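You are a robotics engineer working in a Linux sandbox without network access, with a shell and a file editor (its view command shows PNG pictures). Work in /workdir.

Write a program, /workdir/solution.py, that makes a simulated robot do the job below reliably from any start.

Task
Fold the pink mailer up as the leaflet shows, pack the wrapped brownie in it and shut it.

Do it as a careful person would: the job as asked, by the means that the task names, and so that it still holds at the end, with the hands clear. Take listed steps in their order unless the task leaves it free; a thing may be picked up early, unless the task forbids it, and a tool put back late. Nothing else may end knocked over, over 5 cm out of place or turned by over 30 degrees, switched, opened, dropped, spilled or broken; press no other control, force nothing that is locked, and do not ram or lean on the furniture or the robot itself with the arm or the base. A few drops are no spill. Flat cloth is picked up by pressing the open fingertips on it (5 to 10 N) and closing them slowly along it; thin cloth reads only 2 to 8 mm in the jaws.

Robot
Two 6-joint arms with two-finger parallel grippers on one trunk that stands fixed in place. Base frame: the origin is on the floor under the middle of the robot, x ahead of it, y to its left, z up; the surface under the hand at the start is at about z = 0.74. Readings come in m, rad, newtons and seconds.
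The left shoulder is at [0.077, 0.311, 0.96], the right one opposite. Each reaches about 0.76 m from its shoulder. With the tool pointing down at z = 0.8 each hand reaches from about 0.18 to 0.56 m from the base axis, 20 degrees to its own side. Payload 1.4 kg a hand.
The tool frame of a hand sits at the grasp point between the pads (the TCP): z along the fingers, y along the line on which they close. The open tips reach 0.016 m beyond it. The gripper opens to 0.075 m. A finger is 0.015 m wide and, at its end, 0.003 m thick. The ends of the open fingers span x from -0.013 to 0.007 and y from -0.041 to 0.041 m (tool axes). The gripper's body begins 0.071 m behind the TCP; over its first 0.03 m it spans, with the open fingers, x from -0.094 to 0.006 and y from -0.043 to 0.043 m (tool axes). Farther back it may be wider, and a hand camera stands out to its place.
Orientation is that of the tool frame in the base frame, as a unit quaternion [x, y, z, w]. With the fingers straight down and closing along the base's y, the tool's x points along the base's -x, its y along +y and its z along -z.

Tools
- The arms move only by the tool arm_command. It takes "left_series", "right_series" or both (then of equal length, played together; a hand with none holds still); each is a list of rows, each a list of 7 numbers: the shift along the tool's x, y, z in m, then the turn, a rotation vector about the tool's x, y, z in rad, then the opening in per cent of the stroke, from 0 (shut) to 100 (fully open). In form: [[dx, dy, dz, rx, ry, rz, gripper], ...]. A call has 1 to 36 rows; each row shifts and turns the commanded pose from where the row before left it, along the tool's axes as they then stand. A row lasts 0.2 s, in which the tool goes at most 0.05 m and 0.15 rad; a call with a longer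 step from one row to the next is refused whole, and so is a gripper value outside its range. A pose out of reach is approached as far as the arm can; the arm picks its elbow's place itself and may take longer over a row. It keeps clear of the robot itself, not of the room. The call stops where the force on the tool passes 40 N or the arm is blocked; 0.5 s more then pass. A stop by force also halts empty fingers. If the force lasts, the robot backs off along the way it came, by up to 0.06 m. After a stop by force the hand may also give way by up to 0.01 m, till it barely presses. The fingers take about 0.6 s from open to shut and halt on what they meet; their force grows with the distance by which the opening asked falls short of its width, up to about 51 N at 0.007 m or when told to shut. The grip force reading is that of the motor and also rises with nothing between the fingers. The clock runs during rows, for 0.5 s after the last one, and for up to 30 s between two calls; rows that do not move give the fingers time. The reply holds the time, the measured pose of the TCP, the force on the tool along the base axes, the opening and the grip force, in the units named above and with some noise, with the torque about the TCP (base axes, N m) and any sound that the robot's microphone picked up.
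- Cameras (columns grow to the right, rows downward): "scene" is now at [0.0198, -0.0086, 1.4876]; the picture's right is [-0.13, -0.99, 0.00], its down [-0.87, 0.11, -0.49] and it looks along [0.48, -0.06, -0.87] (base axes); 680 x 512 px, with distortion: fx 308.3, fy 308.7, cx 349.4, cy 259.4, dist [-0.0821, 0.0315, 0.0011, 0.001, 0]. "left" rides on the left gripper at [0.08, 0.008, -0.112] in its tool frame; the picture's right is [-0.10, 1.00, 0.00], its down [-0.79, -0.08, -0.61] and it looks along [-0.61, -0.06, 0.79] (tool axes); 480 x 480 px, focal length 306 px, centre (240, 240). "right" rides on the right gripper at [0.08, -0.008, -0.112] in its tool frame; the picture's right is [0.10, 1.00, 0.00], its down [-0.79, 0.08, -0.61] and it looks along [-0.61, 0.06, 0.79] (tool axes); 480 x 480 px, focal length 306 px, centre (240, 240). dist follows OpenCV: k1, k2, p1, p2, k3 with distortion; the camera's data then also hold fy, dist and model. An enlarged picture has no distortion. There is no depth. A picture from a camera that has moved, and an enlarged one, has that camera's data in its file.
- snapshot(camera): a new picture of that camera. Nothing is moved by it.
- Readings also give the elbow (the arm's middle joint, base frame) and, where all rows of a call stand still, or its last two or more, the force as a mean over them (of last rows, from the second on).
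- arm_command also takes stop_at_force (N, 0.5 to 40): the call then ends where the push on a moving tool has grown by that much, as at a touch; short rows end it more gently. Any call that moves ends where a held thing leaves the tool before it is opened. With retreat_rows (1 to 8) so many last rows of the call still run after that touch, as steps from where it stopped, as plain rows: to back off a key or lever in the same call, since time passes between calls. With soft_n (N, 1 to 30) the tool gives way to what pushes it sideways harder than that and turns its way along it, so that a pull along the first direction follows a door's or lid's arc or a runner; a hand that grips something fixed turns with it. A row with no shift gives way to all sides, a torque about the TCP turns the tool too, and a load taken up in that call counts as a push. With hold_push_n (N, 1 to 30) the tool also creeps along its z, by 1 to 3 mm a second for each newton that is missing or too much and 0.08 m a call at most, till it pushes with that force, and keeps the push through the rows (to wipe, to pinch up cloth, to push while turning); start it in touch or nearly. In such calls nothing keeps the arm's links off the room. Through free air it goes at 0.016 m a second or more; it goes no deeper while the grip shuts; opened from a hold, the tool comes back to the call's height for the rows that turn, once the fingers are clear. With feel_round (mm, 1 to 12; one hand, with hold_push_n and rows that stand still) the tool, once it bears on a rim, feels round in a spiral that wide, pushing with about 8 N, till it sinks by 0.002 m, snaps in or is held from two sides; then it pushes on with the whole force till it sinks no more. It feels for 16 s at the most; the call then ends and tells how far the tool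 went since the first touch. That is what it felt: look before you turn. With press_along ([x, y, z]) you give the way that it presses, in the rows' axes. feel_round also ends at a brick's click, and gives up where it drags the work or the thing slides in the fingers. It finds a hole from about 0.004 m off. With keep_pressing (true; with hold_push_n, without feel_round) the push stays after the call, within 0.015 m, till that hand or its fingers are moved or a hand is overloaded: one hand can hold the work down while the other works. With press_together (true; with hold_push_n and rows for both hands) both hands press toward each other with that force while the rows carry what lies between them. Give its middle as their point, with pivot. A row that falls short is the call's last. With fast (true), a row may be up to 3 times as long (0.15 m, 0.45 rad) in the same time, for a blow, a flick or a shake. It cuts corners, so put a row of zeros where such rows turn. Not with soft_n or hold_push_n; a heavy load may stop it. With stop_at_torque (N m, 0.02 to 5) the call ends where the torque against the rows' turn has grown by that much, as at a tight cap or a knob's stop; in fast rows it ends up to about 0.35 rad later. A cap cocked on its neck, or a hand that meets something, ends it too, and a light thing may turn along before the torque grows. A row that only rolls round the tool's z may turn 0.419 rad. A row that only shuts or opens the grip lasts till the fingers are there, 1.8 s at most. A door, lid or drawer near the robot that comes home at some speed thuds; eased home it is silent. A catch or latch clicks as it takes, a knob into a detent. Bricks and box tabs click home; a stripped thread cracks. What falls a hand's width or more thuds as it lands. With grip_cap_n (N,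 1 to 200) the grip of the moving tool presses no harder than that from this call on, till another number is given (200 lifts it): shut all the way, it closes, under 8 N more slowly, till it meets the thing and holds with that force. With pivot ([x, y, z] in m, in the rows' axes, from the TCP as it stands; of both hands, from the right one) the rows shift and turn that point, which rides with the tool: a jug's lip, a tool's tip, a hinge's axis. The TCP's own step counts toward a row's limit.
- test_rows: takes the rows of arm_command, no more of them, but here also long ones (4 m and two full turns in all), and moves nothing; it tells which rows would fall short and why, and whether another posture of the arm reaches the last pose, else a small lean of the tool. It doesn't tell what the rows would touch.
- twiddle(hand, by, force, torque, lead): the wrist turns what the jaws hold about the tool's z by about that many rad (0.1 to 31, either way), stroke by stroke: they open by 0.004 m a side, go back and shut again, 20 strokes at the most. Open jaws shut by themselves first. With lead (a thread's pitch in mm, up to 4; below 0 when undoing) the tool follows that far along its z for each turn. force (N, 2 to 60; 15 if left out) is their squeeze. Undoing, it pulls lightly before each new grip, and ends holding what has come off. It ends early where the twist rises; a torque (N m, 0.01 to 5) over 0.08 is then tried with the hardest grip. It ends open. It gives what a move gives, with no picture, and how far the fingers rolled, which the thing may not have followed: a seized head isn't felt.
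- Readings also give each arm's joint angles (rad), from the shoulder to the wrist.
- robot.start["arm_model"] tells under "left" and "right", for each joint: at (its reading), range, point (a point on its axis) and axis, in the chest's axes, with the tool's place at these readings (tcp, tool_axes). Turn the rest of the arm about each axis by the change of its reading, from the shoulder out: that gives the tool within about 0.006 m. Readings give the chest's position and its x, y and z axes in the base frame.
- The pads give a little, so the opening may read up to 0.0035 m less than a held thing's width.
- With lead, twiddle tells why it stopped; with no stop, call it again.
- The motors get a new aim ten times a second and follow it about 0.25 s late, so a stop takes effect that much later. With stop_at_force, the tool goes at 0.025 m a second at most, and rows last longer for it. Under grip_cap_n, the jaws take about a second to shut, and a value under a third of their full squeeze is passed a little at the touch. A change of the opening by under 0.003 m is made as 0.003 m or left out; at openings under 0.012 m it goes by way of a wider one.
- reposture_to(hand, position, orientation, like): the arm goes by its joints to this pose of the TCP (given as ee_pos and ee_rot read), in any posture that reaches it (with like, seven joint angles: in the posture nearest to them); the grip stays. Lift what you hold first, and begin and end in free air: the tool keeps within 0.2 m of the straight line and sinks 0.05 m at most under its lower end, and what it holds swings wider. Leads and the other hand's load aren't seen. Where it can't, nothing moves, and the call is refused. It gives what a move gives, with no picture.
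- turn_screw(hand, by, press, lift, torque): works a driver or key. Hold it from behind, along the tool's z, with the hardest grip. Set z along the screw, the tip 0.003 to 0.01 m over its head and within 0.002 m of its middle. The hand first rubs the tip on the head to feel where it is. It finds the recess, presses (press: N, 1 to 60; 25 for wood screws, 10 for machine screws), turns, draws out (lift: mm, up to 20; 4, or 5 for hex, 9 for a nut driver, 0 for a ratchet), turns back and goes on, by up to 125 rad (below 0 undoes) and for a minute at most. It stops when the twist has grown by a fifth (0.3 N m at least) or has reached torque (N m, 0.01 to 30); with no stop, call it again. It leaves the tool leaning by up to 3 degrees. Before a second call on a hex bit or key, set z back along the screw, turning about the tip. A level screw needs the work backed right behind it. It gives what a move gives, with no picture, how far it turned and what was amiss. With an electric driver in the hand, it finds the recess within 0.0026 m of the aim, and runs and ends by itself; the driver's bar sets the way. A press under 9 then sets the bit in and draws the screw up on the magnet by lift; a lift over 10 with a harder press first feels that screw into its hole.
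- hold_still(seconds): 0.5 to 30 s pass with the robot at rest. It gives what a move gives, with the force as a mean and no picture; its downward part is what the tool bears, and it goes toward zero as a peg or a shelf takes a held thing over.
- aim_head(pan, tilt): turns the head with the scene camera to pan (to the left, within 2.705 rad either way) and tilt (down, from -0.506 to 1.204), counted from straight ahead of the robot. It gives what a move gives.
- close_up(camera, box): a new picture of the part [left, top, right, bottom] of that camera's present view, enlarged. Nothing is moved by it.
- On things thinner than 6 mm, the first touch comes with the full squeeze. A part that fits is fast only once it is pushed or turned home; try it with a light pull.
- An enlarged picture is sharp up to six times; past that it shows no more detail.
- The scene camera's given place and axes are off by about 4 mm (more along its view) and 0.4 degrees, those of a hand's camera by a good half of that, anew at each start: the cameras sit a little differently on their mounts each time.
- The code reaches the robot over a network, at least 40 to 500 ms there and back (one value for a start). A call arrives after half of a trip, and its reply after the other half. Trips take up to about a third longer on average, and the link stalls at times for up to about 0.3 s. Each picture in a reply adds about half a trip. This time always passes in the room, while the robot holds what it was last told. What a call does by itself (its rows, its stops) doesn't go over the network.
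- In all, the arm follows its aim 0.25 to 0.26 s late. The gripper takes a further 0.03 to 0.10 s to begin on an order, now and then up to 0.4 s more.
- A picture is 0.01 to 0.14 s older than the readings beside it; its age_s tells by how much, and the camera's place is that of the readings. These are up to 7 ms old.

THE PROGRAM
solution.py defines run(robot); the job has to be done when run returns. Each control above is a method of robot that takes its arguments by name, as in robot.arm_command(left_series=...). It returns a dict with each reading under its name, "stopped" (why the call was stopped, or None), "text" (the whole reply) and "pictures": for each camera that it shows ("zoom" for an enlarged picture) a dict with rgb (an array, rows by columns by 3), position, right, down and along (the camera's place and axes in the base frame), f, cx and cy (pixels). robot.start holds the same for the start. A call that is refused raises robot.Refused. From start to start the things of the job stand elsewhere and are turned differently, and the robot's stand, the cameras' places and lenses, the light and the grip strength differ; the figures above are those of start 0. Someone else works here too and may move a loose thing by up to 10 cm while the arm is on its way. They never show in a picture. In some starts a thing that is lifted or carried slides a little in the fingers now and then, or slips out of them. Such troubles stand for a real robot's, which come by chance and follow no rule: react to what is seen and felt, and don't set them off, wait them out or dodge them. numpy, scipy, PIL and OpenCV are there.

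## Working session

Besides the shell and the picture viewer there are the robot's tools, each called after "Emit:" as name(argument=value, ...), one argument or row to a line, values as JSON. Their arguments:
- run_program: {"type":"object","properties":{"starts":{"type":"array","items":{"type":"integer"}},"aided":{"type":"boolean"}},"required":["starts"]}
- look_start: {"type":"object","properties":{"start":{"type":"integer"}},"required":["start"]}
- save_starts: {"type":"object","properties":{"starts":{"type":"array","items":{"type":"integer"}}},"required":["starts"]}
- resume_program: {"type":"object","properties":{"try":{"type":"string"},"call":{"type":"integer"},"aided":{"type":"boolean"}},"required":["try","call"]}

Start 0 reads:
t: 0.0
left_ee_pos: [0.2602, 0.4598, 1.0001]
left_ee_rot: [-0.006, 1.0, 0.002, -0.011]
left_force: [0.1, 0.6, -0.1]
left_wrist_torque: [0.01, 0.03, 0.02]
left_finger_gap: 0.075
left_finger_force: 0.0
left_joint angles: [-0.572, 0.093, 0.0, 1.655, 1.412, 1.585, -0.56]
left_elbow: [0.097, 0.324, 1.2232]
right_ee_pos: [0.2983, -0.148, 1.0157]
right_ee_rot: [-0.005, 1.0, 0.009, 0.001]
right_force: [0.1, 0.1, 0.0]
right_wrist_torque: [0.05, -0.02, 0.04]
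right_finger_gap: 0.075
right_finger_force: 0.0
right_joint angles: [0.487, 0.187, 0.0, 1.478, 1.468, 1.555, 0.476]
right_elbow: [0.1209, -0.268, 1.2188]
chest position: [-0.0001, 0.0, 0.9599]
chest axes: [[1.0, -0.0004, 0.0], [0.0004, 1.0, 0.0], [0.0, 0.0, 1.0]]
head pan, tilt: [-0.129, 1.059]
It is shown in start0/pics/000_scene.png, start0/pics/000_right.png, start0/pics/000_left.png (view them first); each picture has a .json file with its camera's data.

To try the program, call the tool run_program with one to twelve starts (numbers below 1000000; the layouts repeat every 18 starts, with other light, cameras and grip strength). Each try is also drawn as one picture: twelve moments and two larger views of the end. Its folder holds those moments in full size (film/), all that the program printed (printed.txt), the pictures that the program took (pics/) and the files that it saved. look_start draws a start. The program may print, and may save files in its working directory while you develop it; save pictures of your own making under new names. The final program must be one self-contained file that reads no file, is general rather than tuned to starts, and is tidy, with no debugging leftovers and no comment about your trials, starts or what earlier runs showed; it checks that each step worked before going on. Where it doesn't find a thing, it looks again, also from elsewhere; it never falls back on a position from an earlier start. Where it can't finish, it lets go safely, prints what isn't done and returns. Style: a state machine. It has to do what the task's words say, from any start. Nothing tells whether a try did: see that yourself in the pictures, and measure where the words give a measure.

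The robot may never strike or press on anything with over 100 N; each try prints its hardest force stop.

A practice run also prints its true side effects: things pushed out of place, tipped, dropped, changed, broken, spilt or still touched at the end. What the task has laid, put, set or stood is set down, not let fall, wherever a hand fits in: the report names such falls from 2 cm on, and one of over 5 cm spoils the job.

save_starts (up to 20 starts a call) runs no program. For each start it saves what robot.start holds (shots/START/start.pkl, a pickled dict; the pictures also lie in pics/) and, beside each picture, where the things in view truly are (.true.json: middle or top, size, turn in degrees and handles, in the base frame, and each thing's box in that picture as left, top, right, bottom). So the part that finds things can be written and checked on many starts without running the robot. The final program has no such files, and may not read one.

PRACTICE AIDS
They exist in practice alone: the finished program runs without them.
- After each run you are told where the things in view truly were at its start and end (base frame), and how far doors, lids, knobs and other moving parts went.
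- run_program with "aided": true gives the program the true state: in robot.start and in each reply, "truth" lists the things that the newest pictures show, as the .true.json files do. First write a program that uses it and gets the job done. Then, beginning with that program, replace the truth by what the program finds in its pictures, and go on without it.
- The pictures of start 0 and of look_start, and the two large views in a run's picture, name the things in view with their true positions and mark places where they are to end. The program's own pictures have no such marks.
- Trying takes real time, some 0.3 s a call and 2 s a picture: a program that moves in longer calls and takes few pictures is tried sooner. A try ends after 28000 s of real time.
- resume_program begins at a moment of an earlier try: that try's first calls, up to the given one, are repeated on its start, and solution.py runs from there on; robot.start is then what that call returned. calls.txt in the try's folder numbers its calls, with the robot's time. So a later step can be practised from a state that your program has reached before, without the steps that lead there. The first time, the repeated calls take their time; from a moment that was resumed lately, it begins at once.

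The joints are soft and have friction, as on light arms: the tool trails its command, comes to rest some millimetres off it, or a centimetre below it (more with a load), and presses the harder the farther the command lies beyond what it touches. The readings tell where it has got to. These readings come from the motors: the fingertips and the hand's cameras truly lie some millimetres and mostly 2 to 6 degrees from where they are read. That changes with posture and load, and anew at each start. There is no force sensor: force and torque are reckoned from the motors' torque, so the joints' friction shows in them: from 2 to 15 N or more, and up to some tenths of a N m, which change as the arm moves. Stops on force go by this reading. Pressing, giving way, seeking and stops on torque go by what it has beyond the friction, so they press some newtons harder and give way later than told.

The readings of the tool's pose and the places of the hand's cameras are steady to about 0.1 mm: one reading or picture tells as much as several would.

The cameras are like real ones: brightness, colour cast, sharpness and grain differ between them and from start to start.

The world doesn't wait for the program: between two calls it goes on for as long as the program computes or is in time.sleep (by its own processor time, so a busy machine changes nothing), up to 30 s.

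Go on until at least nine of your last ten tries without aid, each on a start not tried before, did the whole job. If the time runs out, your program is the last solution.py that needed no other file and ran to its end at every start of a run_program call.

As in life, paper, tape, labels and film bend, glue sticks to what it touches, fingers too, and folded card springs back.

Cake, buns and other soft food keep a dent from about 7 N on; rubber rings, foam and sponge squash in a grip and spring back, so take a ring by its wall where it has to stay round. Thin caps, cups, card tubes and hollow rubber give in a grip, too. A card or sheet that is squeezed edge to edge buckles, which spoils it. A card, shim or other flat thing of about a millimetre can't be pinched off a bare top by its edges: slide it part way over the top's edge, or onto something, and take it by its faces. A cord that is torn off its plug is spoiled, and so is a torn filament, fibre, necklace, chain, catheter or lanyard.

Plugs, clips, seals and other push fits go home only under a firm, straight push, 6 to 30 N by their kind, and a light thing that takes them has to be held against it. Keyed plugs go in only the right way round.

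```bash
cd /workdir; ls -laR . | head -50; cat start0/pics/*.json; nproc; free -g; python3 -V; pip list 2>/dev/null
```

```text
.:
total 16
drwxr-xr-x  4 agent agent 4096 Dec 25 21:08 .
drwxr-xr-x 22 root  root  4096 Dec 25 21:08 ..
drwxr-xr-x  2 agent agent 4096 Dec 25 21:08 pics
drwxr-xr-x  3 agent agent 4096 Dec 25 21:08 start0

./pics:
total 8
drwxr-xr-x 2 agent agent 4096 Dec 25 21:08 .
drwxr-xr-x 4 agent agent 4096 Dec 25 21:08 ..

./start0:
total 12
drwxr-xr-x 3 agent agent 4096 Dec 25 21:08 .
drwxr-xr-x 4 agent agent 4096 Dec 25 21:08 ..
drwxr-xr-x 2 agent agent 4096 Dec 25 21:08 pics

./start0/pics:
total 1192
drwxr-xr-x 2 agent agent   4096 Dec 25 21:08 .
drwxr-xr-x 3 agent agent   4096 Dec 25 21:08 ..
-rw-r--r-- 1 agent agent    197 Jan  1  1970 000_left.json
-rw-r--r-- 1 agent agent 332733 Jan  1  1970 000_left.png
-rw-r--r-- 1 agent agent    198 Jan  1  1970 000_right.json
-rw-r--r-- 1 agent agent 315804 Jan  1  1970 000_right.png
-rw-r--r-- 1 agent agent    276 Jan  1  1970 000_scene.json
-rw-r--r-- 1 agent agent 543871 Jan  1  1970 000_scene.png
{"position": [0.183, 0.4661, 1.1136], "right": [0.0839, 0.9965, 0.0008], "down": [0.8011, -0.068, 0.5948], "along": [0.5927, -0.0492, -0.8039], "f": 306.1, "cx": 240.0, "cy": 240.0, "age_s": 0.028}{"position": [0.2185, -0.1584, 1.1281], "right": [-0.1086, 0.9939, 0.0181], "down": [0.7851, 0.0746, 0.6148], "along": [0.6098, 0.081, -0.7884], "f": 306.1, "cx": 240.0, "cy": 240.0, "age_s": 0.041}{"position": [0.0198, -0.0086, 1.4876], "right": [-0.1289, -0.9917, 0.0], "down": [-0.8651, 0.1125, -0.4889], "along": [0.4848, -0.063, -0.8723], "f": 308.3, "cx": 349.4, "cy": 259.4, "fy": 308.7, "dist": [-0.0821, 0.0315, 0.0011, 0.001, 0], "model": "radial", "age_s": 0.025}2
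               total        used        free      shared  buff/cache   available
Mem:               3           0           3           0           0           3
Swap:              0           0           0
Python 3.13.15
```

View /workdir/start0/pics/000_scene.png

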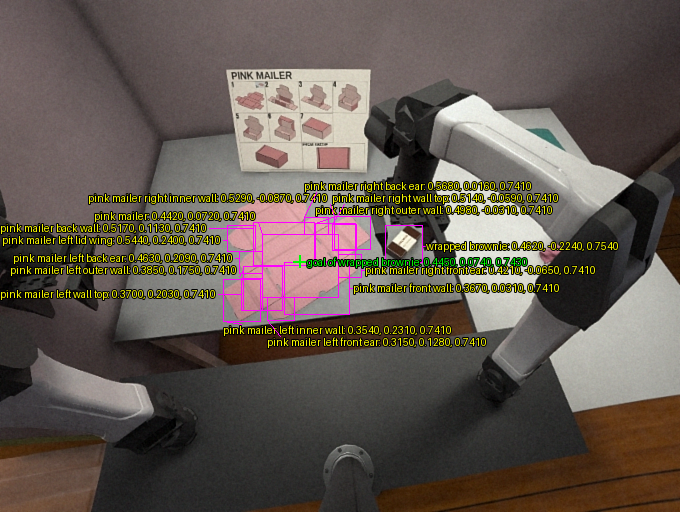

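View /workdir/start0/pics/000_right.png

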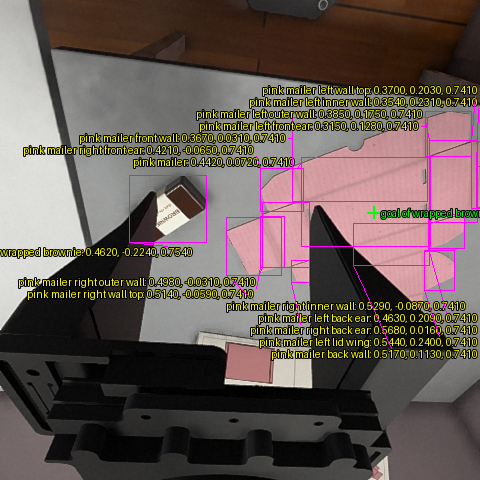

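View /workdir/start0/pics/000_left.png

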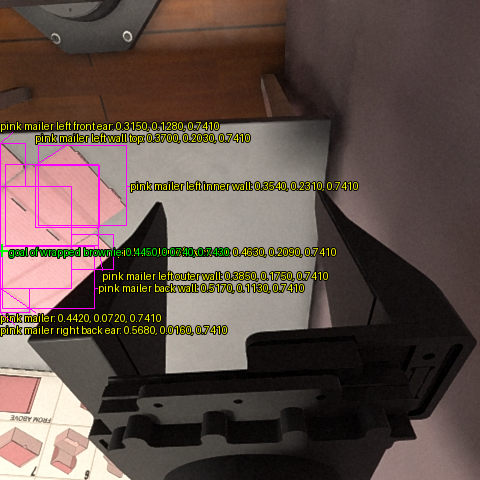

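Emit:
save_starts(
  starts=[0,1,2,3,4,5,6,7,8,9,10,11,12,13,14,15,16,17],
)

```text
shots/0: start.pkl, pics/000_scene.true.json, pics/000_right.true.json, pics/000_left.true.json
shots/1: start.pkl, pics/000_scene.true.json, pics/000_right.true.json, pics/000_left.true.json
shots/2: start.pkl, pics/000_scene.true.json, pics/000_right.true.json, pics/000_left.true.json
shots/3: start.pkl, pics/000_scene.true.json, pics/000_right.true.json, pics/000_left.true.json
shots/4: start.pkl, pics/000_scene.true.json, pics/000_right.true.json, pics/000_left.true.json
shots/5: start.pkl, pics/000_scene.true.json, pics/000_right.true.json, pics/000_left.true.json
shots/6: start.pkl, pics/000_scene.true.json, pics/000_right.true.json, pics/000_left.true.json
shots/7: start.pkl, pics/000_scene.true.json, pics/000_right.true.json, pics/000_left.true.json
shots/8: start.pkl, pics/000_scene.true.json, pics/000_right.true.json, pics/000_left.true.json
shots/9: start.pkl, pics/000_scene.true.json, pics/000_right.true.json, pics/000_left.true.json
shots/10: start.pkl, pics/000_scene.true.json, pics/000_right.true.json, pics/000_left.true.json
shots/11: start.pkl, pics/000_scene.true.json, pics/000_right.true.json, pics/000_left.true.json
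shots/12: start.pkl, pics/000_scene.true.json, pics/000_right.true.json, pics/000_left.true.json
shots/13: start.pkl, pics/000_scene.true.json, pics/000_right.true.json, pics/000_left.true.json
shots/14: start.pkl, pics/000_scene.true.json, pics/000_right.true.json, pics/000_left.true.json
shots/15: start.pkl, pics/000_scene.true.json, pics/000_right.true.json, pics/000_left.true.json
shots/16: start.pkl, pics/000_scene.true.json, pics/000_right.true.json, pics/000_left.true.json
shots/17: start.pkl, pics/000_scene.true.json, pics/000_right.true.json, pics/000_left.true.json
```

```bash
cd /workdir; ls -R shots/0; cat shots/0/pics/000_scene.true.json; echo; python3 -c "
import pickle
d=pickle.load(open('shots/0/start.pkl','rb'))
for k,v in d.items():
    if k=='pictures':
        for c,p in v.items():
            print(c,{a:(b.shape if hasattr(b,'shape') else b) for a,b in p.items()})
    else: print(k,repr(v))
"; python3 -c "
import numpy,scipy,cv2,PIL;print(numpy.__version__,scipy.__version__,cv2.__version__,PIL.__version__)
import pkgutil;print([m.name for m in pkgutil.iter_modules() if not m.name.startswith('_')][-400:])"
```

```text
shots/0:
pics
start.pkl

shots/0/pics:
000_left.json
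000_left.png
000_left.true.json
000_right.json
000_right.png
000_right.true.json
000_scene.json
000_scene.png
000_scene.true.json
{"time_s": 0.0, "things": [{"name": "pink mailer", "centre": [0.442, 0.072, 0.741], "size": [0.176, 0.113, 0.003], "yaw": -61.0, "tilt": 0, "foot_top_z": [0.74, 0.743], "box": [262, 234, 338, 297]}, {"name": "wrapped brownie", "centre": [0.462, -0.224, 0.754], "size": [0.105, 0.052, 0.028], "yaw": -48.0, "tilt": 0, "foot_top_z": [0.74, 0.768], "box": [385, 225, 422, 262]}, {"name": "pink mailer inside", "top": [0.445, 0.074, 0.743], "size": [0.132, 0.086], "yaw": -61.0}, {"name": "pink mailer right front ear", "centre": [0.421, -0.065, 0.741], "handles": [[0.434, -0.08, 0.741]], "moves": "turns", "axis": [-0.88, -0.48, 0.0], "pivot": [0.407, -0.044, 0.741], "now": -0.0, "shut_open": [90.0, 0.0], "box": [338, 254, 361, 277]}, {"name": "pink mailer front wall", "centre": [0.367, 0.031, 0.741], "moves": "turns", "axis": [-0.48, 0.88, 0.0], "pivot": [0.392, 0.045, 0.741], "now": 0.0, "shut_open": [90.0, 0.0], "box": [284, 262, 349, 314]}, {"name": "pink mailer left inner wall", "centre": [0.354, 0.231, 0.741], "handles": [[0.344, 0.249, 0.741]], "moves": "turns", "axis": [0.88, 0.48, 0.0], "pivot": [0.368, 0.206, 0.741], "now": 0.0, "shut_open": [90.0, 0.0], "box": [223, 279, 260, 321]}, {"name": "pink mailer right outer wall", "centre": [0.498, -0.031, 0.741], "moves": "turns", "axis": [-0.88, -0.48, 0.0], "pivot": [0.484, -0.005, 0.741], "now": -0.0, "shut_open": [90.0, 0.0], "box": [315, 223, 355, 261]}, {"name": "pink mailer right wall top", "centre": [0.514, -0.059, 0.741], "moves": "turns", "axis": [-0.88, -0.48, 0.0], "pivot": [0.512, -0.056, 0.741], "now": 0.0, "shut_open": [90.0, 0.0], "box": [332, 224, 356, 250]}, {"name": "pink mailer right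 inner wall", "centre": [0.529, -0.087, 0.741], "handles": [[0.539, -0.105, 0.741]], "moves": "turns", "axis": [-0.88, -0.48, 0.0], "pivot": [0.516, -0.062, 0.741], "now": 0.0, "shut_open": [90.0, 0.0], "box": [334, 216, 370, 249]}, {"name": "pink mailer left wall top", "centre": [0.37, 0.203, 0.741], "moves": "turns", "axis": [0.88, 0.48, 0.0], "pivot": [0.371, 0.2, 0.741], "now": 0.0, "shut_open": [90.0, 0.0], "box": [241, 278, 262, 310]}, {"name": "pink mailer left front ear", "centre": [0.315, 0.128, 0.741], "handles": [[0.309, 0.147, 0.741]], "moves": "turns", "axis": [0.88, 0.48, 0.0], "pivot": [0.325, 0.105, 0.741], "now": -0.0, "shut_open": [90.0, 0.0], "box": [267, 297, 294, 320]}, {"name": "pink mailer left outer wall", "centre": [0.385, 0.175, 0.741], "moves": "turns", "axis": [0.88, 0.48, 0.0], "pivot": [0.399, 0.149, 0.741], "now": -0.0, "shut_open": [90.0, 0.0], "box": [243, 266, 282, 310]}, {"name": "pink mailer left back ear", "centre": [0.463, 0.209, 0.741], "handles": [[0.45, 0.224, 0.741]], "moves": "turns", "axis": [0.88, 0.48, 0.0], "pivot": [0.476, 0.188, 0.741], "now": 0.0, "shut_open": [90.0, 0.0], "box": [239, 251, 262, 273]}, {"name": "pink mailer right back ear", "centre": [0.568, 0.016, 0.741], "handles": [[0.574, -0.003, 0.741]], "moves": "turns", "axis": [-0.88, -0.48, 0.0], "pivot": [0.558, 0.039, 0.741], "now": 0.0, "shut_open": [90.0, 0.0], "box": [304, 217, 328, 234]}, {"name": "pink mailer left lid wing", "centre": [0.544, 0.24, 0.741], "handles": [[0.544, 0.263, 0.741]], "moves": "turns", "axis": [0.88, 0.48, 0.0], "pivot": [0.552, 0.22, 0.741], "now": 0.0, "shut_open": [90.0, 0.0], "box": [227, 225, 255, 251]}, {"name": "pink mailer back wall", "centre": [0.517, 0.113, 0.741], "moves": "turns", "axis": [0.48, -0.88, 0.0], "pivot": [0.491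, 0.099, 0.741], "now": -0.0, "shut_open": [90.0, 0.0], "box": [253, 222, 314, 265]}]}
stopped None
text 't: 0.0\nleft_ee_pos: [0.2602, 0.4598, 1.0001]\nleft_ee_rot: [-0.006, 1.0, 0.002, -0.011]\nleft_force: [0.1, 0.6, -0.1]\nleft_wrist_torque: [0.01, 0.03, 0.02]\nleft_finger_gap: 0.075\nleft_finger_force: 0.0\nleft_joint angles: [-0.572, 0.093, 0.0, 1.655, 1.412, 1.585, -0.56]\nleft_elbow: [0.097, 0.324, 1.2232]\nright_ee_pos: [0.2983, -0.148, 1.0157]\nright_ee_rot: [-0.005, 1.0, 0.009, 0.001]\nright_force: [0.1, 0.1, 0.0]\nright_wrist_torque: [0.05, -0.02, 0.04]\nright_finger_gap: 0.075\nright_finger_force: 0.0\nright_joint angles: [0.487, 0.187, 0.0, 1.478, 1.468, 1.555, 0.476]\nright_elbow: [0.1209, -0.268, 1.2188]\nchest position: [-0.0001, 0.0, 0.9599]\nchest axes: [[1.0, -0.0004, 0.0], [0.0004, 1.0, 0.0], [0.0, 0.0, 1.0]]\nhead pan, tilt: [-0.129, 1.059]'
t 0.0
left_ee_pos [0.2602, 0.4598, 1.0001]
left_ee_rot [-0.006, 1.0, 0.002, -0.011]
left_force [0.1, 0.6, -0.1]
left_wrist_torque [0.01, 0.03, 0.02]
left_finger_gap 0.075
left_finger_force 0.0
left_joint angles [-0.572, 0.093, 0.0, 1.655, 1.412, 1.585, -0.56]
left_elbow [0.097, 0.324, 1.2232]
right_ee_pos [0.2983, -0.148, 1.0157]
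right_ee_rot [-0.005, 1.0, 0.009, 0.001]
right_force [0.1, 0.1, 0.0]
right_wrist_torque [0.05, -0.02, 0.04]
right_finger_gap 0.075
right_finger_force 0.0
right_joint angles [0.487, 0.187, 0.0, 1.478, 1.468, 1.555, 0.476]
right_elbow [0.1209, -0.268, 1.2188]
chest position [-0.0001, 0.0, 0.9599]
chest axes [[1.0, -0.0004, 0.0], [0.0004, 1.0, 0.0], [0.0, 0.0, 1.0]]
head pan, tilt [-0.129, 1.059]
scene {'position': (3,), 'right': (3,), 'down': (3,), 'along': (3,), 'f': 308.3, 'cx': 349.4, 'cy': 259.4, 'fy': 308.7, 'dist': (5,), 'model': 'radial', 'age_s': 0.025, 'rgb': (512, 680, 3)}
right {'position': (3,), 'right': (3,), 'down': (3,), 'along': (3,), 'f': 306.1, 'cx': 240.0, 'cy': 240.0, 'age_s': 0.041, 'rgb': (480, 480, 3)}
left {'position': (3,), 'right': (3,), 'down': (3,), 'along': (3,), 'f': 306.1, 'cx': 240.0, 'cy': 240.0, 'age_s': 0.028, 'rgb': (480, 480, 3)}
arm_model {'left': {'at': [-0.57317, 0.09198, 0.0, 1.65405, 1.41232, 1.58493, -0.56043], 'range': [[-2.58309, 3.01942], [-1.53589, 2.05949], [0.0, 0.0], [0.03491, 3.05433], [-1.53589, 1.53589], [0.03491, 3.10669], [-2.05949, 2.05949]], 'point': [[0.06, 0.3, -0.0409], [0.0768, 0.3108, 0.0], [0.0768, 0.3108, 0.0], [0.0972, 0.324, 0.2629], [0.3087, 0.4605, 0.2792], [0.3408, 0.4813, 0.2046], [0.3068, 0.4599, 0.17]], 'axis': [[0.0, 0.0, -1.0], [-0.5424, 0.8401, 0.0], [0.0, 0.0, 0.0], [-0.5424, 0.8401, 0.0], [-0.5424, 0.8401, 0.0], [0.84, 0.5423, -0.0168], [0.0218, -0.0028, 0.9998]], 'slides': [False, False, False, False, False, False, False], 'tcp': [0.26, 0.4597, 0.04], 'tool_axes': [[-0.9997, -0.0128, 0.0218], [-0.0127, 0.9999, 0.0031], [-0.0218, 0.0028, -0.9998]]}, 'right': {'at': [0.4873, 0.18727, 0.0, 1.4776, 1.46712, 1.55526, 0.47665], 'range': [[-2.58309, 3.01942], [-1.53589, 2.05949], [0.0, 0.0], [0.03491, 3.05433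], [-1.53589, 1.53589], [0.03491, 3.10669], [-2.05949, 2.05949]], 'point': [[0.06, -0.3, -0.0409], [0.0777, -0.2906, 0.0], [0.0777, -0.2906, 0.0], [0.1211, -0.2676, 0.2594], [0.3416, -0.1508, 0.2961], [0.3771, -0.1319, 0.2225], [0.3423, -0.1498, 0.1868]], 'axis': [[0.0, 0.0, 1.0], [-0.4682, 0.8836, 0.0], [0.0, 0.0, 0.0], [-0.4682, 0.8836, 0.0], [-0.4682, 0.8836, 0.0], [-0.8836, -0.4682, -0.0097], [0.0013, 0.0183, -0.9998]], 'slides': [False, False, False, False, False, False, False], 'tcp': [0.2985, -0.1479, 0.0558], 'tool_axes': [[-0.9999, -0.0106, -0.0015], [-0.0107, 0.9998, 0.0183], [0.0013, 0.0183, -0.9998]]}}
2.3.5 1.16.1 4.12.0 12.3.0
['cv2', 'robot_link', 'abc', 'antigravity', 'argparse', 'ast', 'asyncio', 'base64', 'bdb', 'bisect', 'bz2', 'cProfile', 'calendar', 'cmd', 'code', 'codecs', 'codeop', 'collections', 'colorsys', 'compileall', 'concurrent', 'configparser', 'contextlib', 'contextvars', 'copy', 'copyreg', 'csv', 'ctypes', 'curses', 'dataclasses', 'datetime', 'dbm', 'decimal', 'difflib', 'dis', 'doctest', 'email', 'encodings', 'ensurepip', 'enum', 'filecmp', 'fileinput', 'fnmatch', 'fractions', 'ftplib', 'functools', 'genericpath', 'getopt', 'getpass', 'gettext', 'glob', 'graphlib', 'gzip', 'hashlib', 'heapq', 'hmac', 'html', 'http', 'idlelib', 'imaplib', 'importlib', 'inspect', 'io', 'ipaddress', 'json', 'keyword', 'linecache', 'locale', 'logging', 'lzma', 'mailbox', 'mimetypes', 'modulefinder', 'multiprocessing', 'netrc', 'ntpath', 'nturl2path', 'numbers', 'opcode', 'operator', 'optparse', 'os', 'pathlib', 'pdb', 'pickle', 'pickletools', 'pkgutil', 'platform', 'plistlib', 'poplib', 'posixpath', 'pprint', 'profile', 'pstats', 'pty', 'py_compile', 'pyclbr', 'pydoc', 'pydoc_data', 'queue', 'quopri', 'random', 're', 'reprlib', 'rlcompleter', 'runpy', 'sched',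 'secrets', 'selectors', 'shelve', 'shlex', 'shutil', 'signal', 'site', 'smtplib', 'socket', 'socketserver', 'sqlite3', 'sre_compile', 'sre_constants', 'sre_parse', 'ssl', 'stat', 'statistics', 'string', 'stringprep', 'struct', 'subprocess', 'symtable', 'sysconfig', 'tabnanny', 'tarfile', 'tempfile', 'test', 'textwrap', 'this', 'threading', 'timeit', 'tkinter', 'token', 'tokenize', 'tomllib', 'trace', 'traceback', 'tracemalloc', 'tty', 'turtle', 'turtledemo', 'types', 'typing', 'unittest', 'urllib', 'uuid', 'venv', 'warnings', 'wave', 'weakref', 'webbrowser', 'wsgiref', 'xml', 'xmlrpc', 'zipapp', 'zipfile', 'zipimport', 'zoneinfo', 'array', 'binascii', 'cmath', 'fcntl', 'grp', 'math', 'mmap', 'pyexpat', 'readline', 'resource', 'select', 'syslog', 'termios', 'unicodedata', 'xxlimited', 'xxlimited_35', 'xxsubtype', 'zlib', 'OpenGL', 'PIL', 'absl', 'etils', 'fsspec', 'glfw', 'importlib_resources', 'mujoco', 'numpy', 'scipy', 'typing_extensions', 'zipp']
```

```bash
cd /workdir; mkdir -p dev view; cat > dev/mont.py <<'E'
import cv2,numpy as np,sys
def mont(ims,cols):
    h=max(i.shape[0] for i in ims);w=max(i.shape[1] for i in ims)
    rows=(len(ims)+cols-1)//cols
    M=np.zeros((rows*h,cols*w,3),np.uint8)
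    for k,i in enumerate(ims):
        M[k//cols*h:k//cols*h+i.shape[0],k%cols*w:k%cols*w+i.shape[1]]=i
    return M
E
python3 -c "
import sys;sys.path.insert(0,'dev')
from mont import *
for b in (0,9):
    ims=[]
    for s in range(b,b+9):
        i=cv2.imread(f'shots/{s}/pics/000_scene.png');cv2.putText(i,str(s),(10,30),0,1,(0,255,0),2);ims.append(i)
    cv2.imwrite(f'view/starts{b}.png',mont(ims,3))
import json,pickle
for s in range(18):
    T={}
    for c in ('scene','left','right'):
        for t in json.load(open(f'shots/{s}/pics/000_{c}.true.json'))['things']: T[t['name']]=t
    d=pickle.load(open(f'shots/{s}/start.pkl','rb'))
    m=T['pink mailer'];b=T.get('wrapped brownie',{})
    print(s,m['centre'],m['size'],m['yaw'],'|',b.get('centre'),b.get('size'),b.get('yaw'),len(T),d['left_ee_pos'],d['right_ee_pos'],d['chest position'])
    if s==0: N=set(T)
    print('    ',set(T)-N); N|=set(T)
"
```

```text
0 [0.442, 0.072, 0.741] [0.176, 0.113, 0.003] -61.0 | [0.462, -0.224, 0.754] [0.105, 0.052, 0.028] -48.0 16 [0.2602, 0.4598, 1.0001] [0.2983, -0.148, 1.0157] [-0.0001, 0.0, 0.9599]
     set()
1 [0.492, 0.169, 0.741] [0.176, 0.113, 0.003] -133.0 | [0.389, -0.106, 0.754] [0.105, 0.052, 0.028] 154.0 16 [0.3264, 0.2284, 0.9724] [0.3197, -0.0923, 0.9515] [-0.0001, 0.0001, 0.9601]
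     {'pink mailer right lid wing'}
2 [0.346, -0.044, 0.741] [0.176, 0.113, 0.003] -30.0 | [0.451, -0.24, 0.754] [0.105, 0.052, 0.028] 140.0 16 [0.2697, 0.0538, 0.952] [0.3387, -0.2053, 0.9507] [-0.0, 0.0, 0.9599]
     {'pink mailer lid'}
3 [0.302, 0.141, 0.741] [0.176, 0.113, 0.003] -56.0 | [0.418, -0.154, 0.754] [0.105, 0.052, 0.028] -139.0 16 [0.3711, 0.2731, 0.95] [0.2892, -0.4205, 0.9742] [0.0001, 0.0, 0.96]
     {'pink mailer tuck flap'}
4 [0.286, 0.053, 0.741] [0.176, 0.113, 0.003] -108.0 | [0.37, -0.178, 0.754] [0.105, 0.052, 0.028] 26.0 16 [0.2993, 0.1587, 1.0023] [0.3554, -0.171, 0.9505] [-0.0001, 0.0002, 0.96]
     set()
5 [0.341, 0.004, 0.741] [0.176, 0.113, 0.003] -85.0 | [0.446, -0.252, 0.754] [0.105, 0.052, 0.028] -179.0 16 [0.3208, 0.1038, 0.949] [0.288, -0.5645, 0.9516] [0.0001, 0.0001, 0.9601]
     set()
6 [0.421, 0.089, 0.741] [0.176, 0.113, 0.003] -58.0 | [0.394, -0.152, 0.754] [0.105, 0.052, 0.028] 127.0 16 [0.2835, 0.1778, 1.0002] [0.3121, -0.1168, 0.9498] [-0.0001, 0.0002, 0.96]
     set()
7 [0.411, 0.009, 0.741] [0.176, 0.113, 0.003] -97.0 | [0.539, -0.218, 0.754] [0.105, 0.052, 0.028] -10.0 16 [0.3087, 0.1233, 0.9984] [0.3034, -0.5528, 0.9533] [0.0, 0.0, 0.96]
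     set()
8 [0.346, 0.251, 0.741] [0.176, 0.113, 0.003] -116.0 | [0.334, -0.067, 0.754] [0.105, 0.052, 0.028] 96.0 16 [0.257, 0.3645, 0.9826] [0.2683, 0.0159, 0.953] [-0.0001, -0.0, 0.9599]
     set()
9 [0.4, 0.116, 0.741] [0.176, 0.113, 0.003] -62.0 | [0.362, -0.11, 0.754] [0.105, 0.052, 0.028] -123.0 16 [0.3412, 0.1982, 0.9513] [0.3203, -0.0937, 0.9518] [0.0001, 0.0001, 0.9601]
     set()
10 [0.364, 0.242, 0.741] [0.176, 0.113, 0.003] -61.0 | [0.493, -0.058, 0.754] [0.105, 0.052, 0.028] 177.0 16 [0.2748, 0.2878, 0.9499] [0.3073, -0.3695, 0.9498] [0.0001, 0.0001, 0.96]
     set()
11 [0.365, 0.229, 0.741] [0.176, 0.113, 0.003] -114.0 | [0.378, -0.164, 0.754] [0.105, 0.052, 0.028] 58.0 16 [0.3729, 0.2847, 0.9506] [0.2707, -0.0045, 0.9513] [0.0, -0.0001, 0.96]
     set()
12 [0.334, 0.189, 0.741] [0.176, 0.113, 0.003] -89.0 | [0.285, -0.19, 0.754] [0.105, 0.052, 0.028] 100.0 16 [0.3555, 0.2481, 0.9484] [0.2691, -0.0107, 0.9511] [0.0001, -0.0001, 0.9602]
     set()
13 [0.307, 0.13, 0.741] [0.176, 0.113, 0.003] -82.0 | [0.398, -0.175, 0.754] [0.105, 0.052, 0.028] 126.0 16 [0.3642, 0.2823, 0.9496] [0.3162, -0.0984, 0.9824] [0.0001, -0.0, 0.9599]
     set()
14 [0.389, 0.278, 0.741] [0.176, 0.113, 0.003] -121.0 | [0.266, -0.038, 0.754] [0.105, 0.052, 0.028] 8.0 16 [0.2654, 0.3227, 0.9491] [0.269, 0.0189, 0.9528] [0.0001, -0.0001, 0.9599]
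     set()
15 [0.415, 0.213, 0.741] [0.176, 0.113, 0.003] -74.0 | [0.461, -0.103, 0.754] [0.105, 0.052, 0.028] -77.0 16 [0.2752, 0.1903, 1.0204] [0.2974, -0.3912, 0.9477] [-0.0, 0.0, 0.96]
     set()
16 [0.38, 0.103, 0.741] [0.176, 0.113, 0.003] -54.0 | [0.266, -0.247, 0.754] [0.105, 0.052, 0.028] -98.0 16 [0.3458, 0.1968, 0.9511] [0.3209, -0.0833, 0.952] [-0.0, 0.0, 0.96]
     set()
17 [0.375, 0.113, 0.741] [0.176, 0.113, 0.003] -86.0 | [0.528, -0.116, 0.754] [0.105, 0.052, 0.028] 172.0 16 [0.3207, 0.2352, 0.9497] [0.2815, -0.4344, 1.0103] [0.0002, -0.0001, 0.9602]
     set()
```

View /workdir/view/starts0.png

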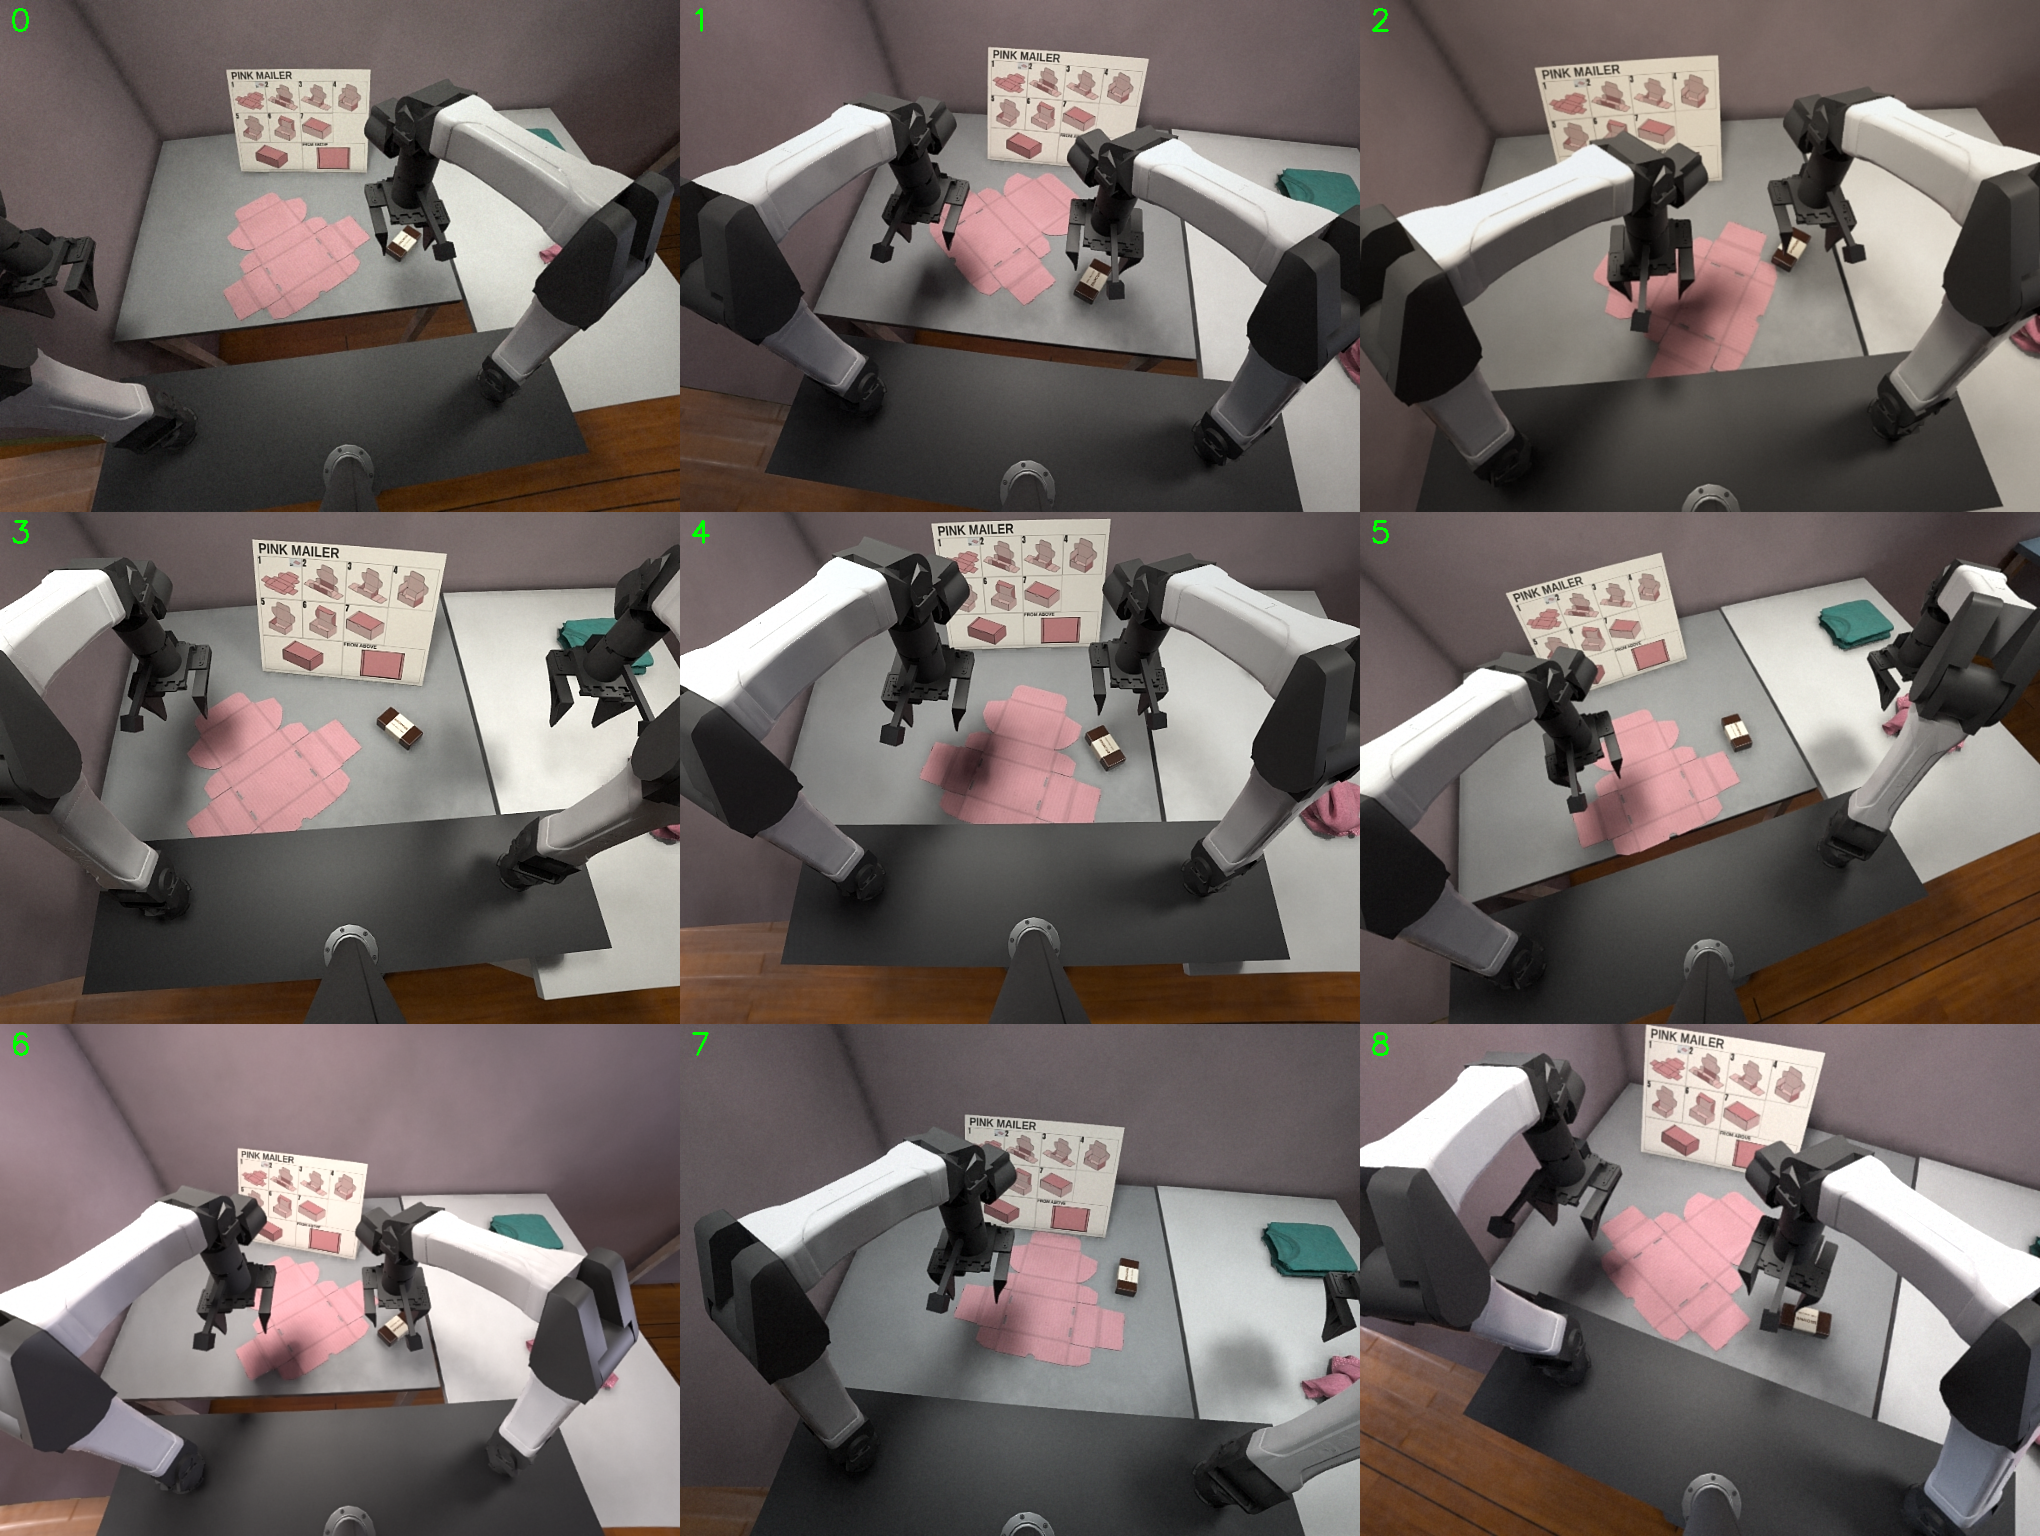

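View /workdir/view/starts9.png

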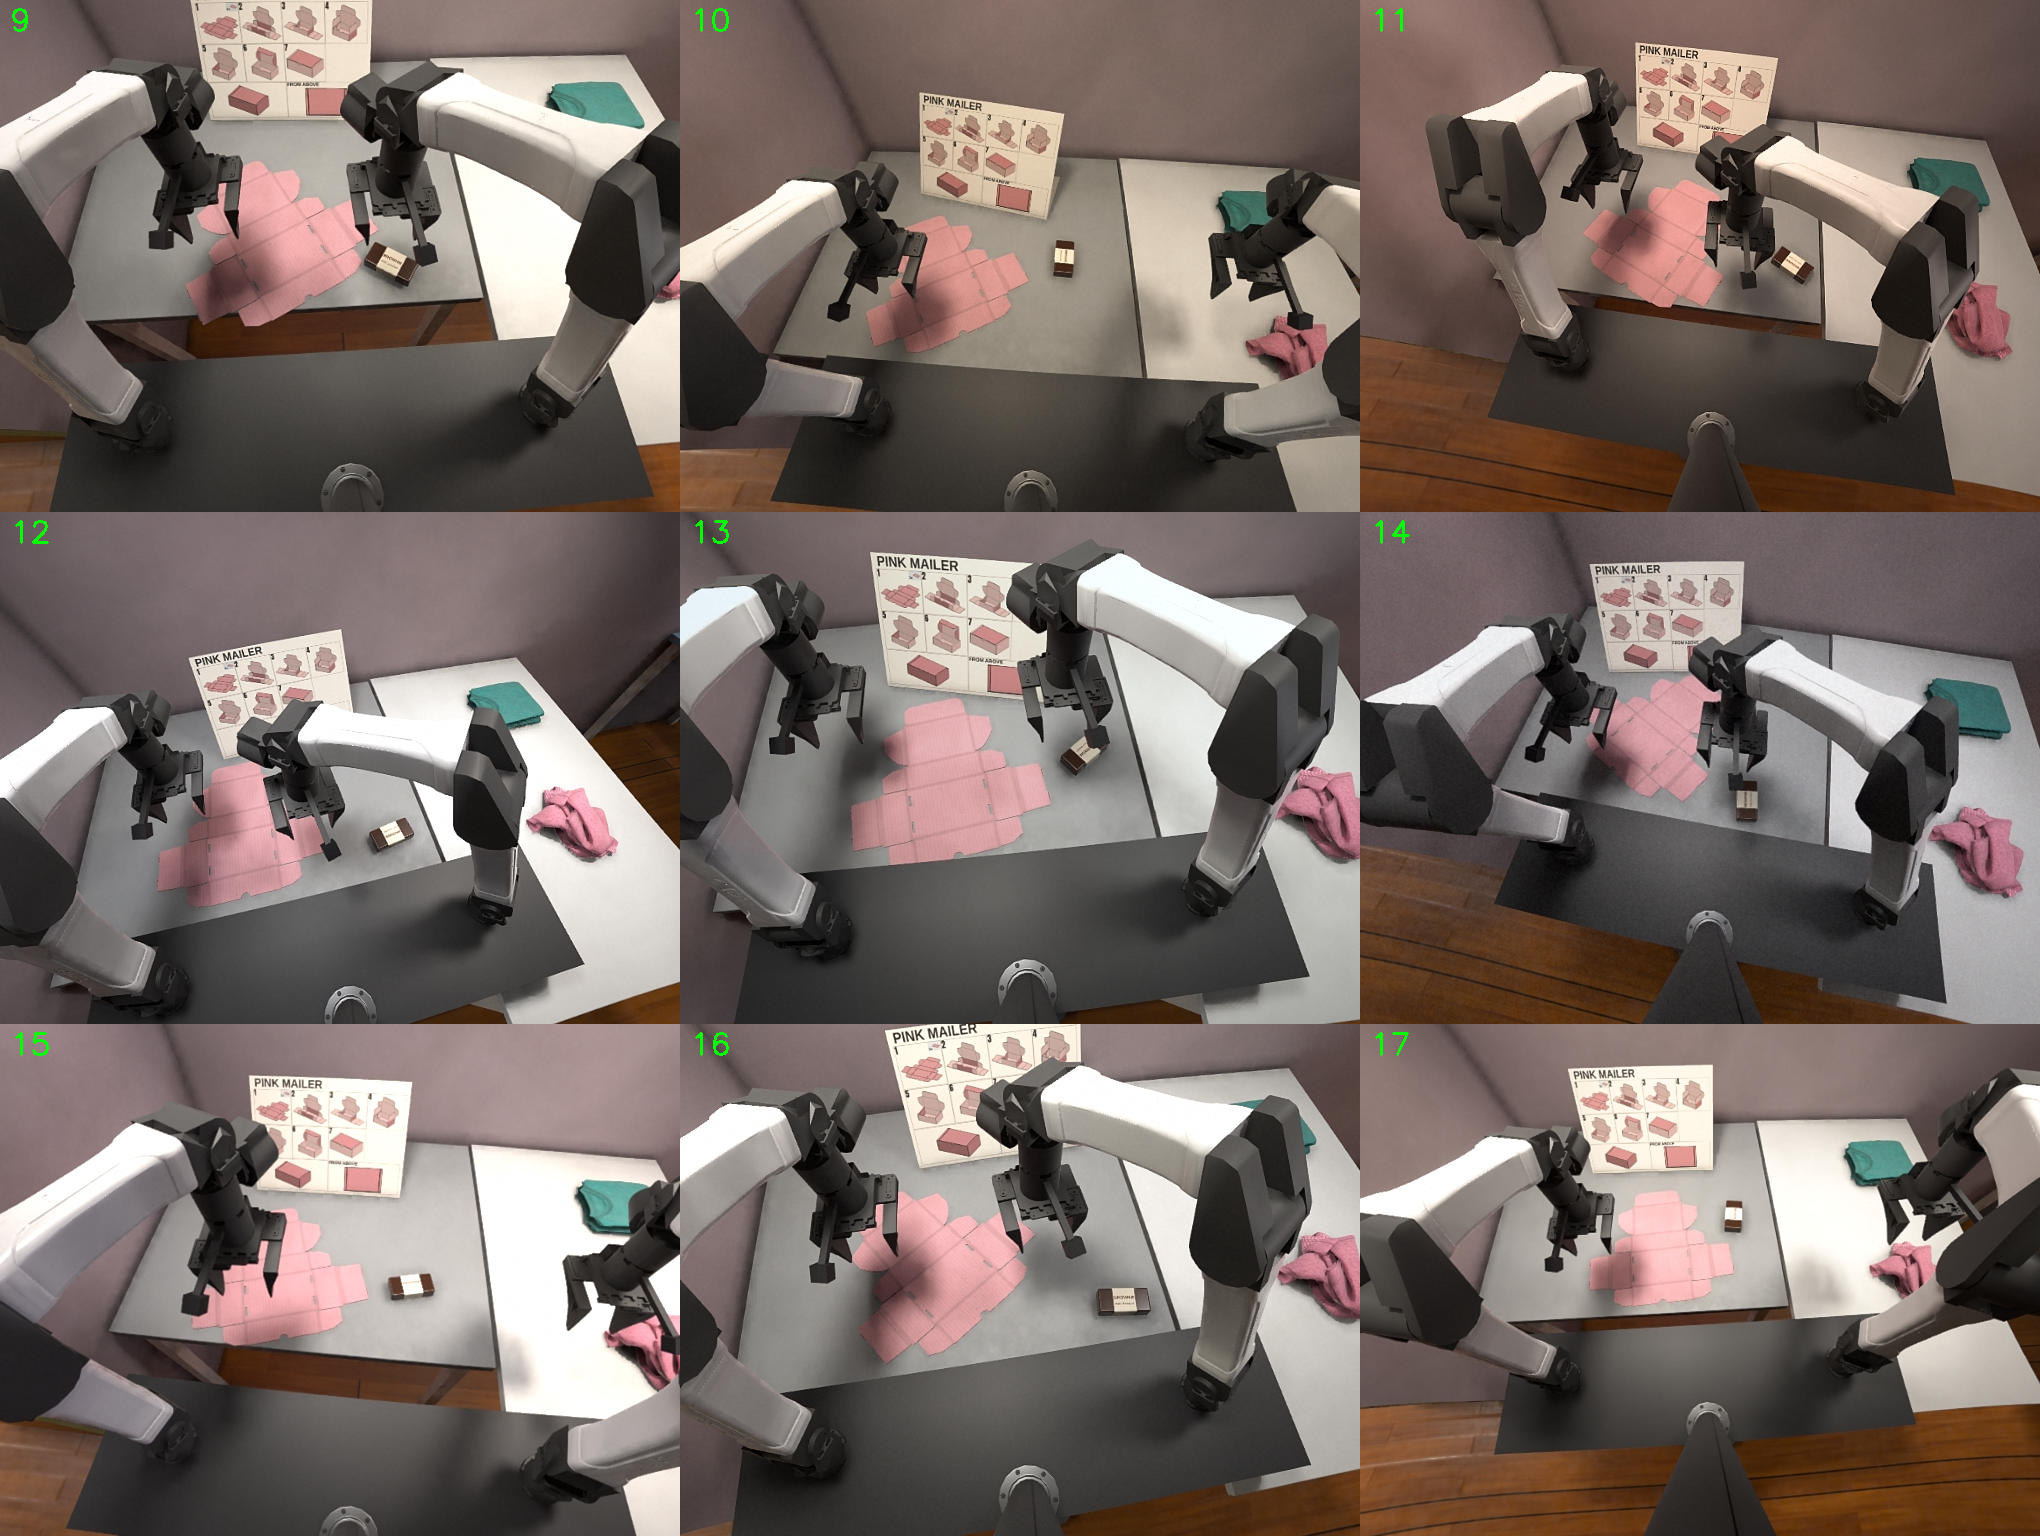

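```bash
cd /workdir; cat > solution.py <<'E'
import cv2, numpy as np, time
def run(robot):
    def z(n,cam,box):
        r=robot.close_up(camera=cam,box=box)
        p=r['pictures']['zoom']
        print(n,{k:(v.shape if k=='rgb' else v) for k,v in p.items()}, list(r.keys()), r['text'])
        cv2.imwrite(n+'.png',p['rgb'][...,::-1])
    z('leaf','scene',[225,62,375,178])
    z('leaf1','scene',[228,78,300,114])
    z('leaf2','scene',[296,78,368,114])
    z('leaf3','scene',[232,108,336,146])
    z('blank','scene',[215,180,380,330])
E
```

```text
(no output)
```

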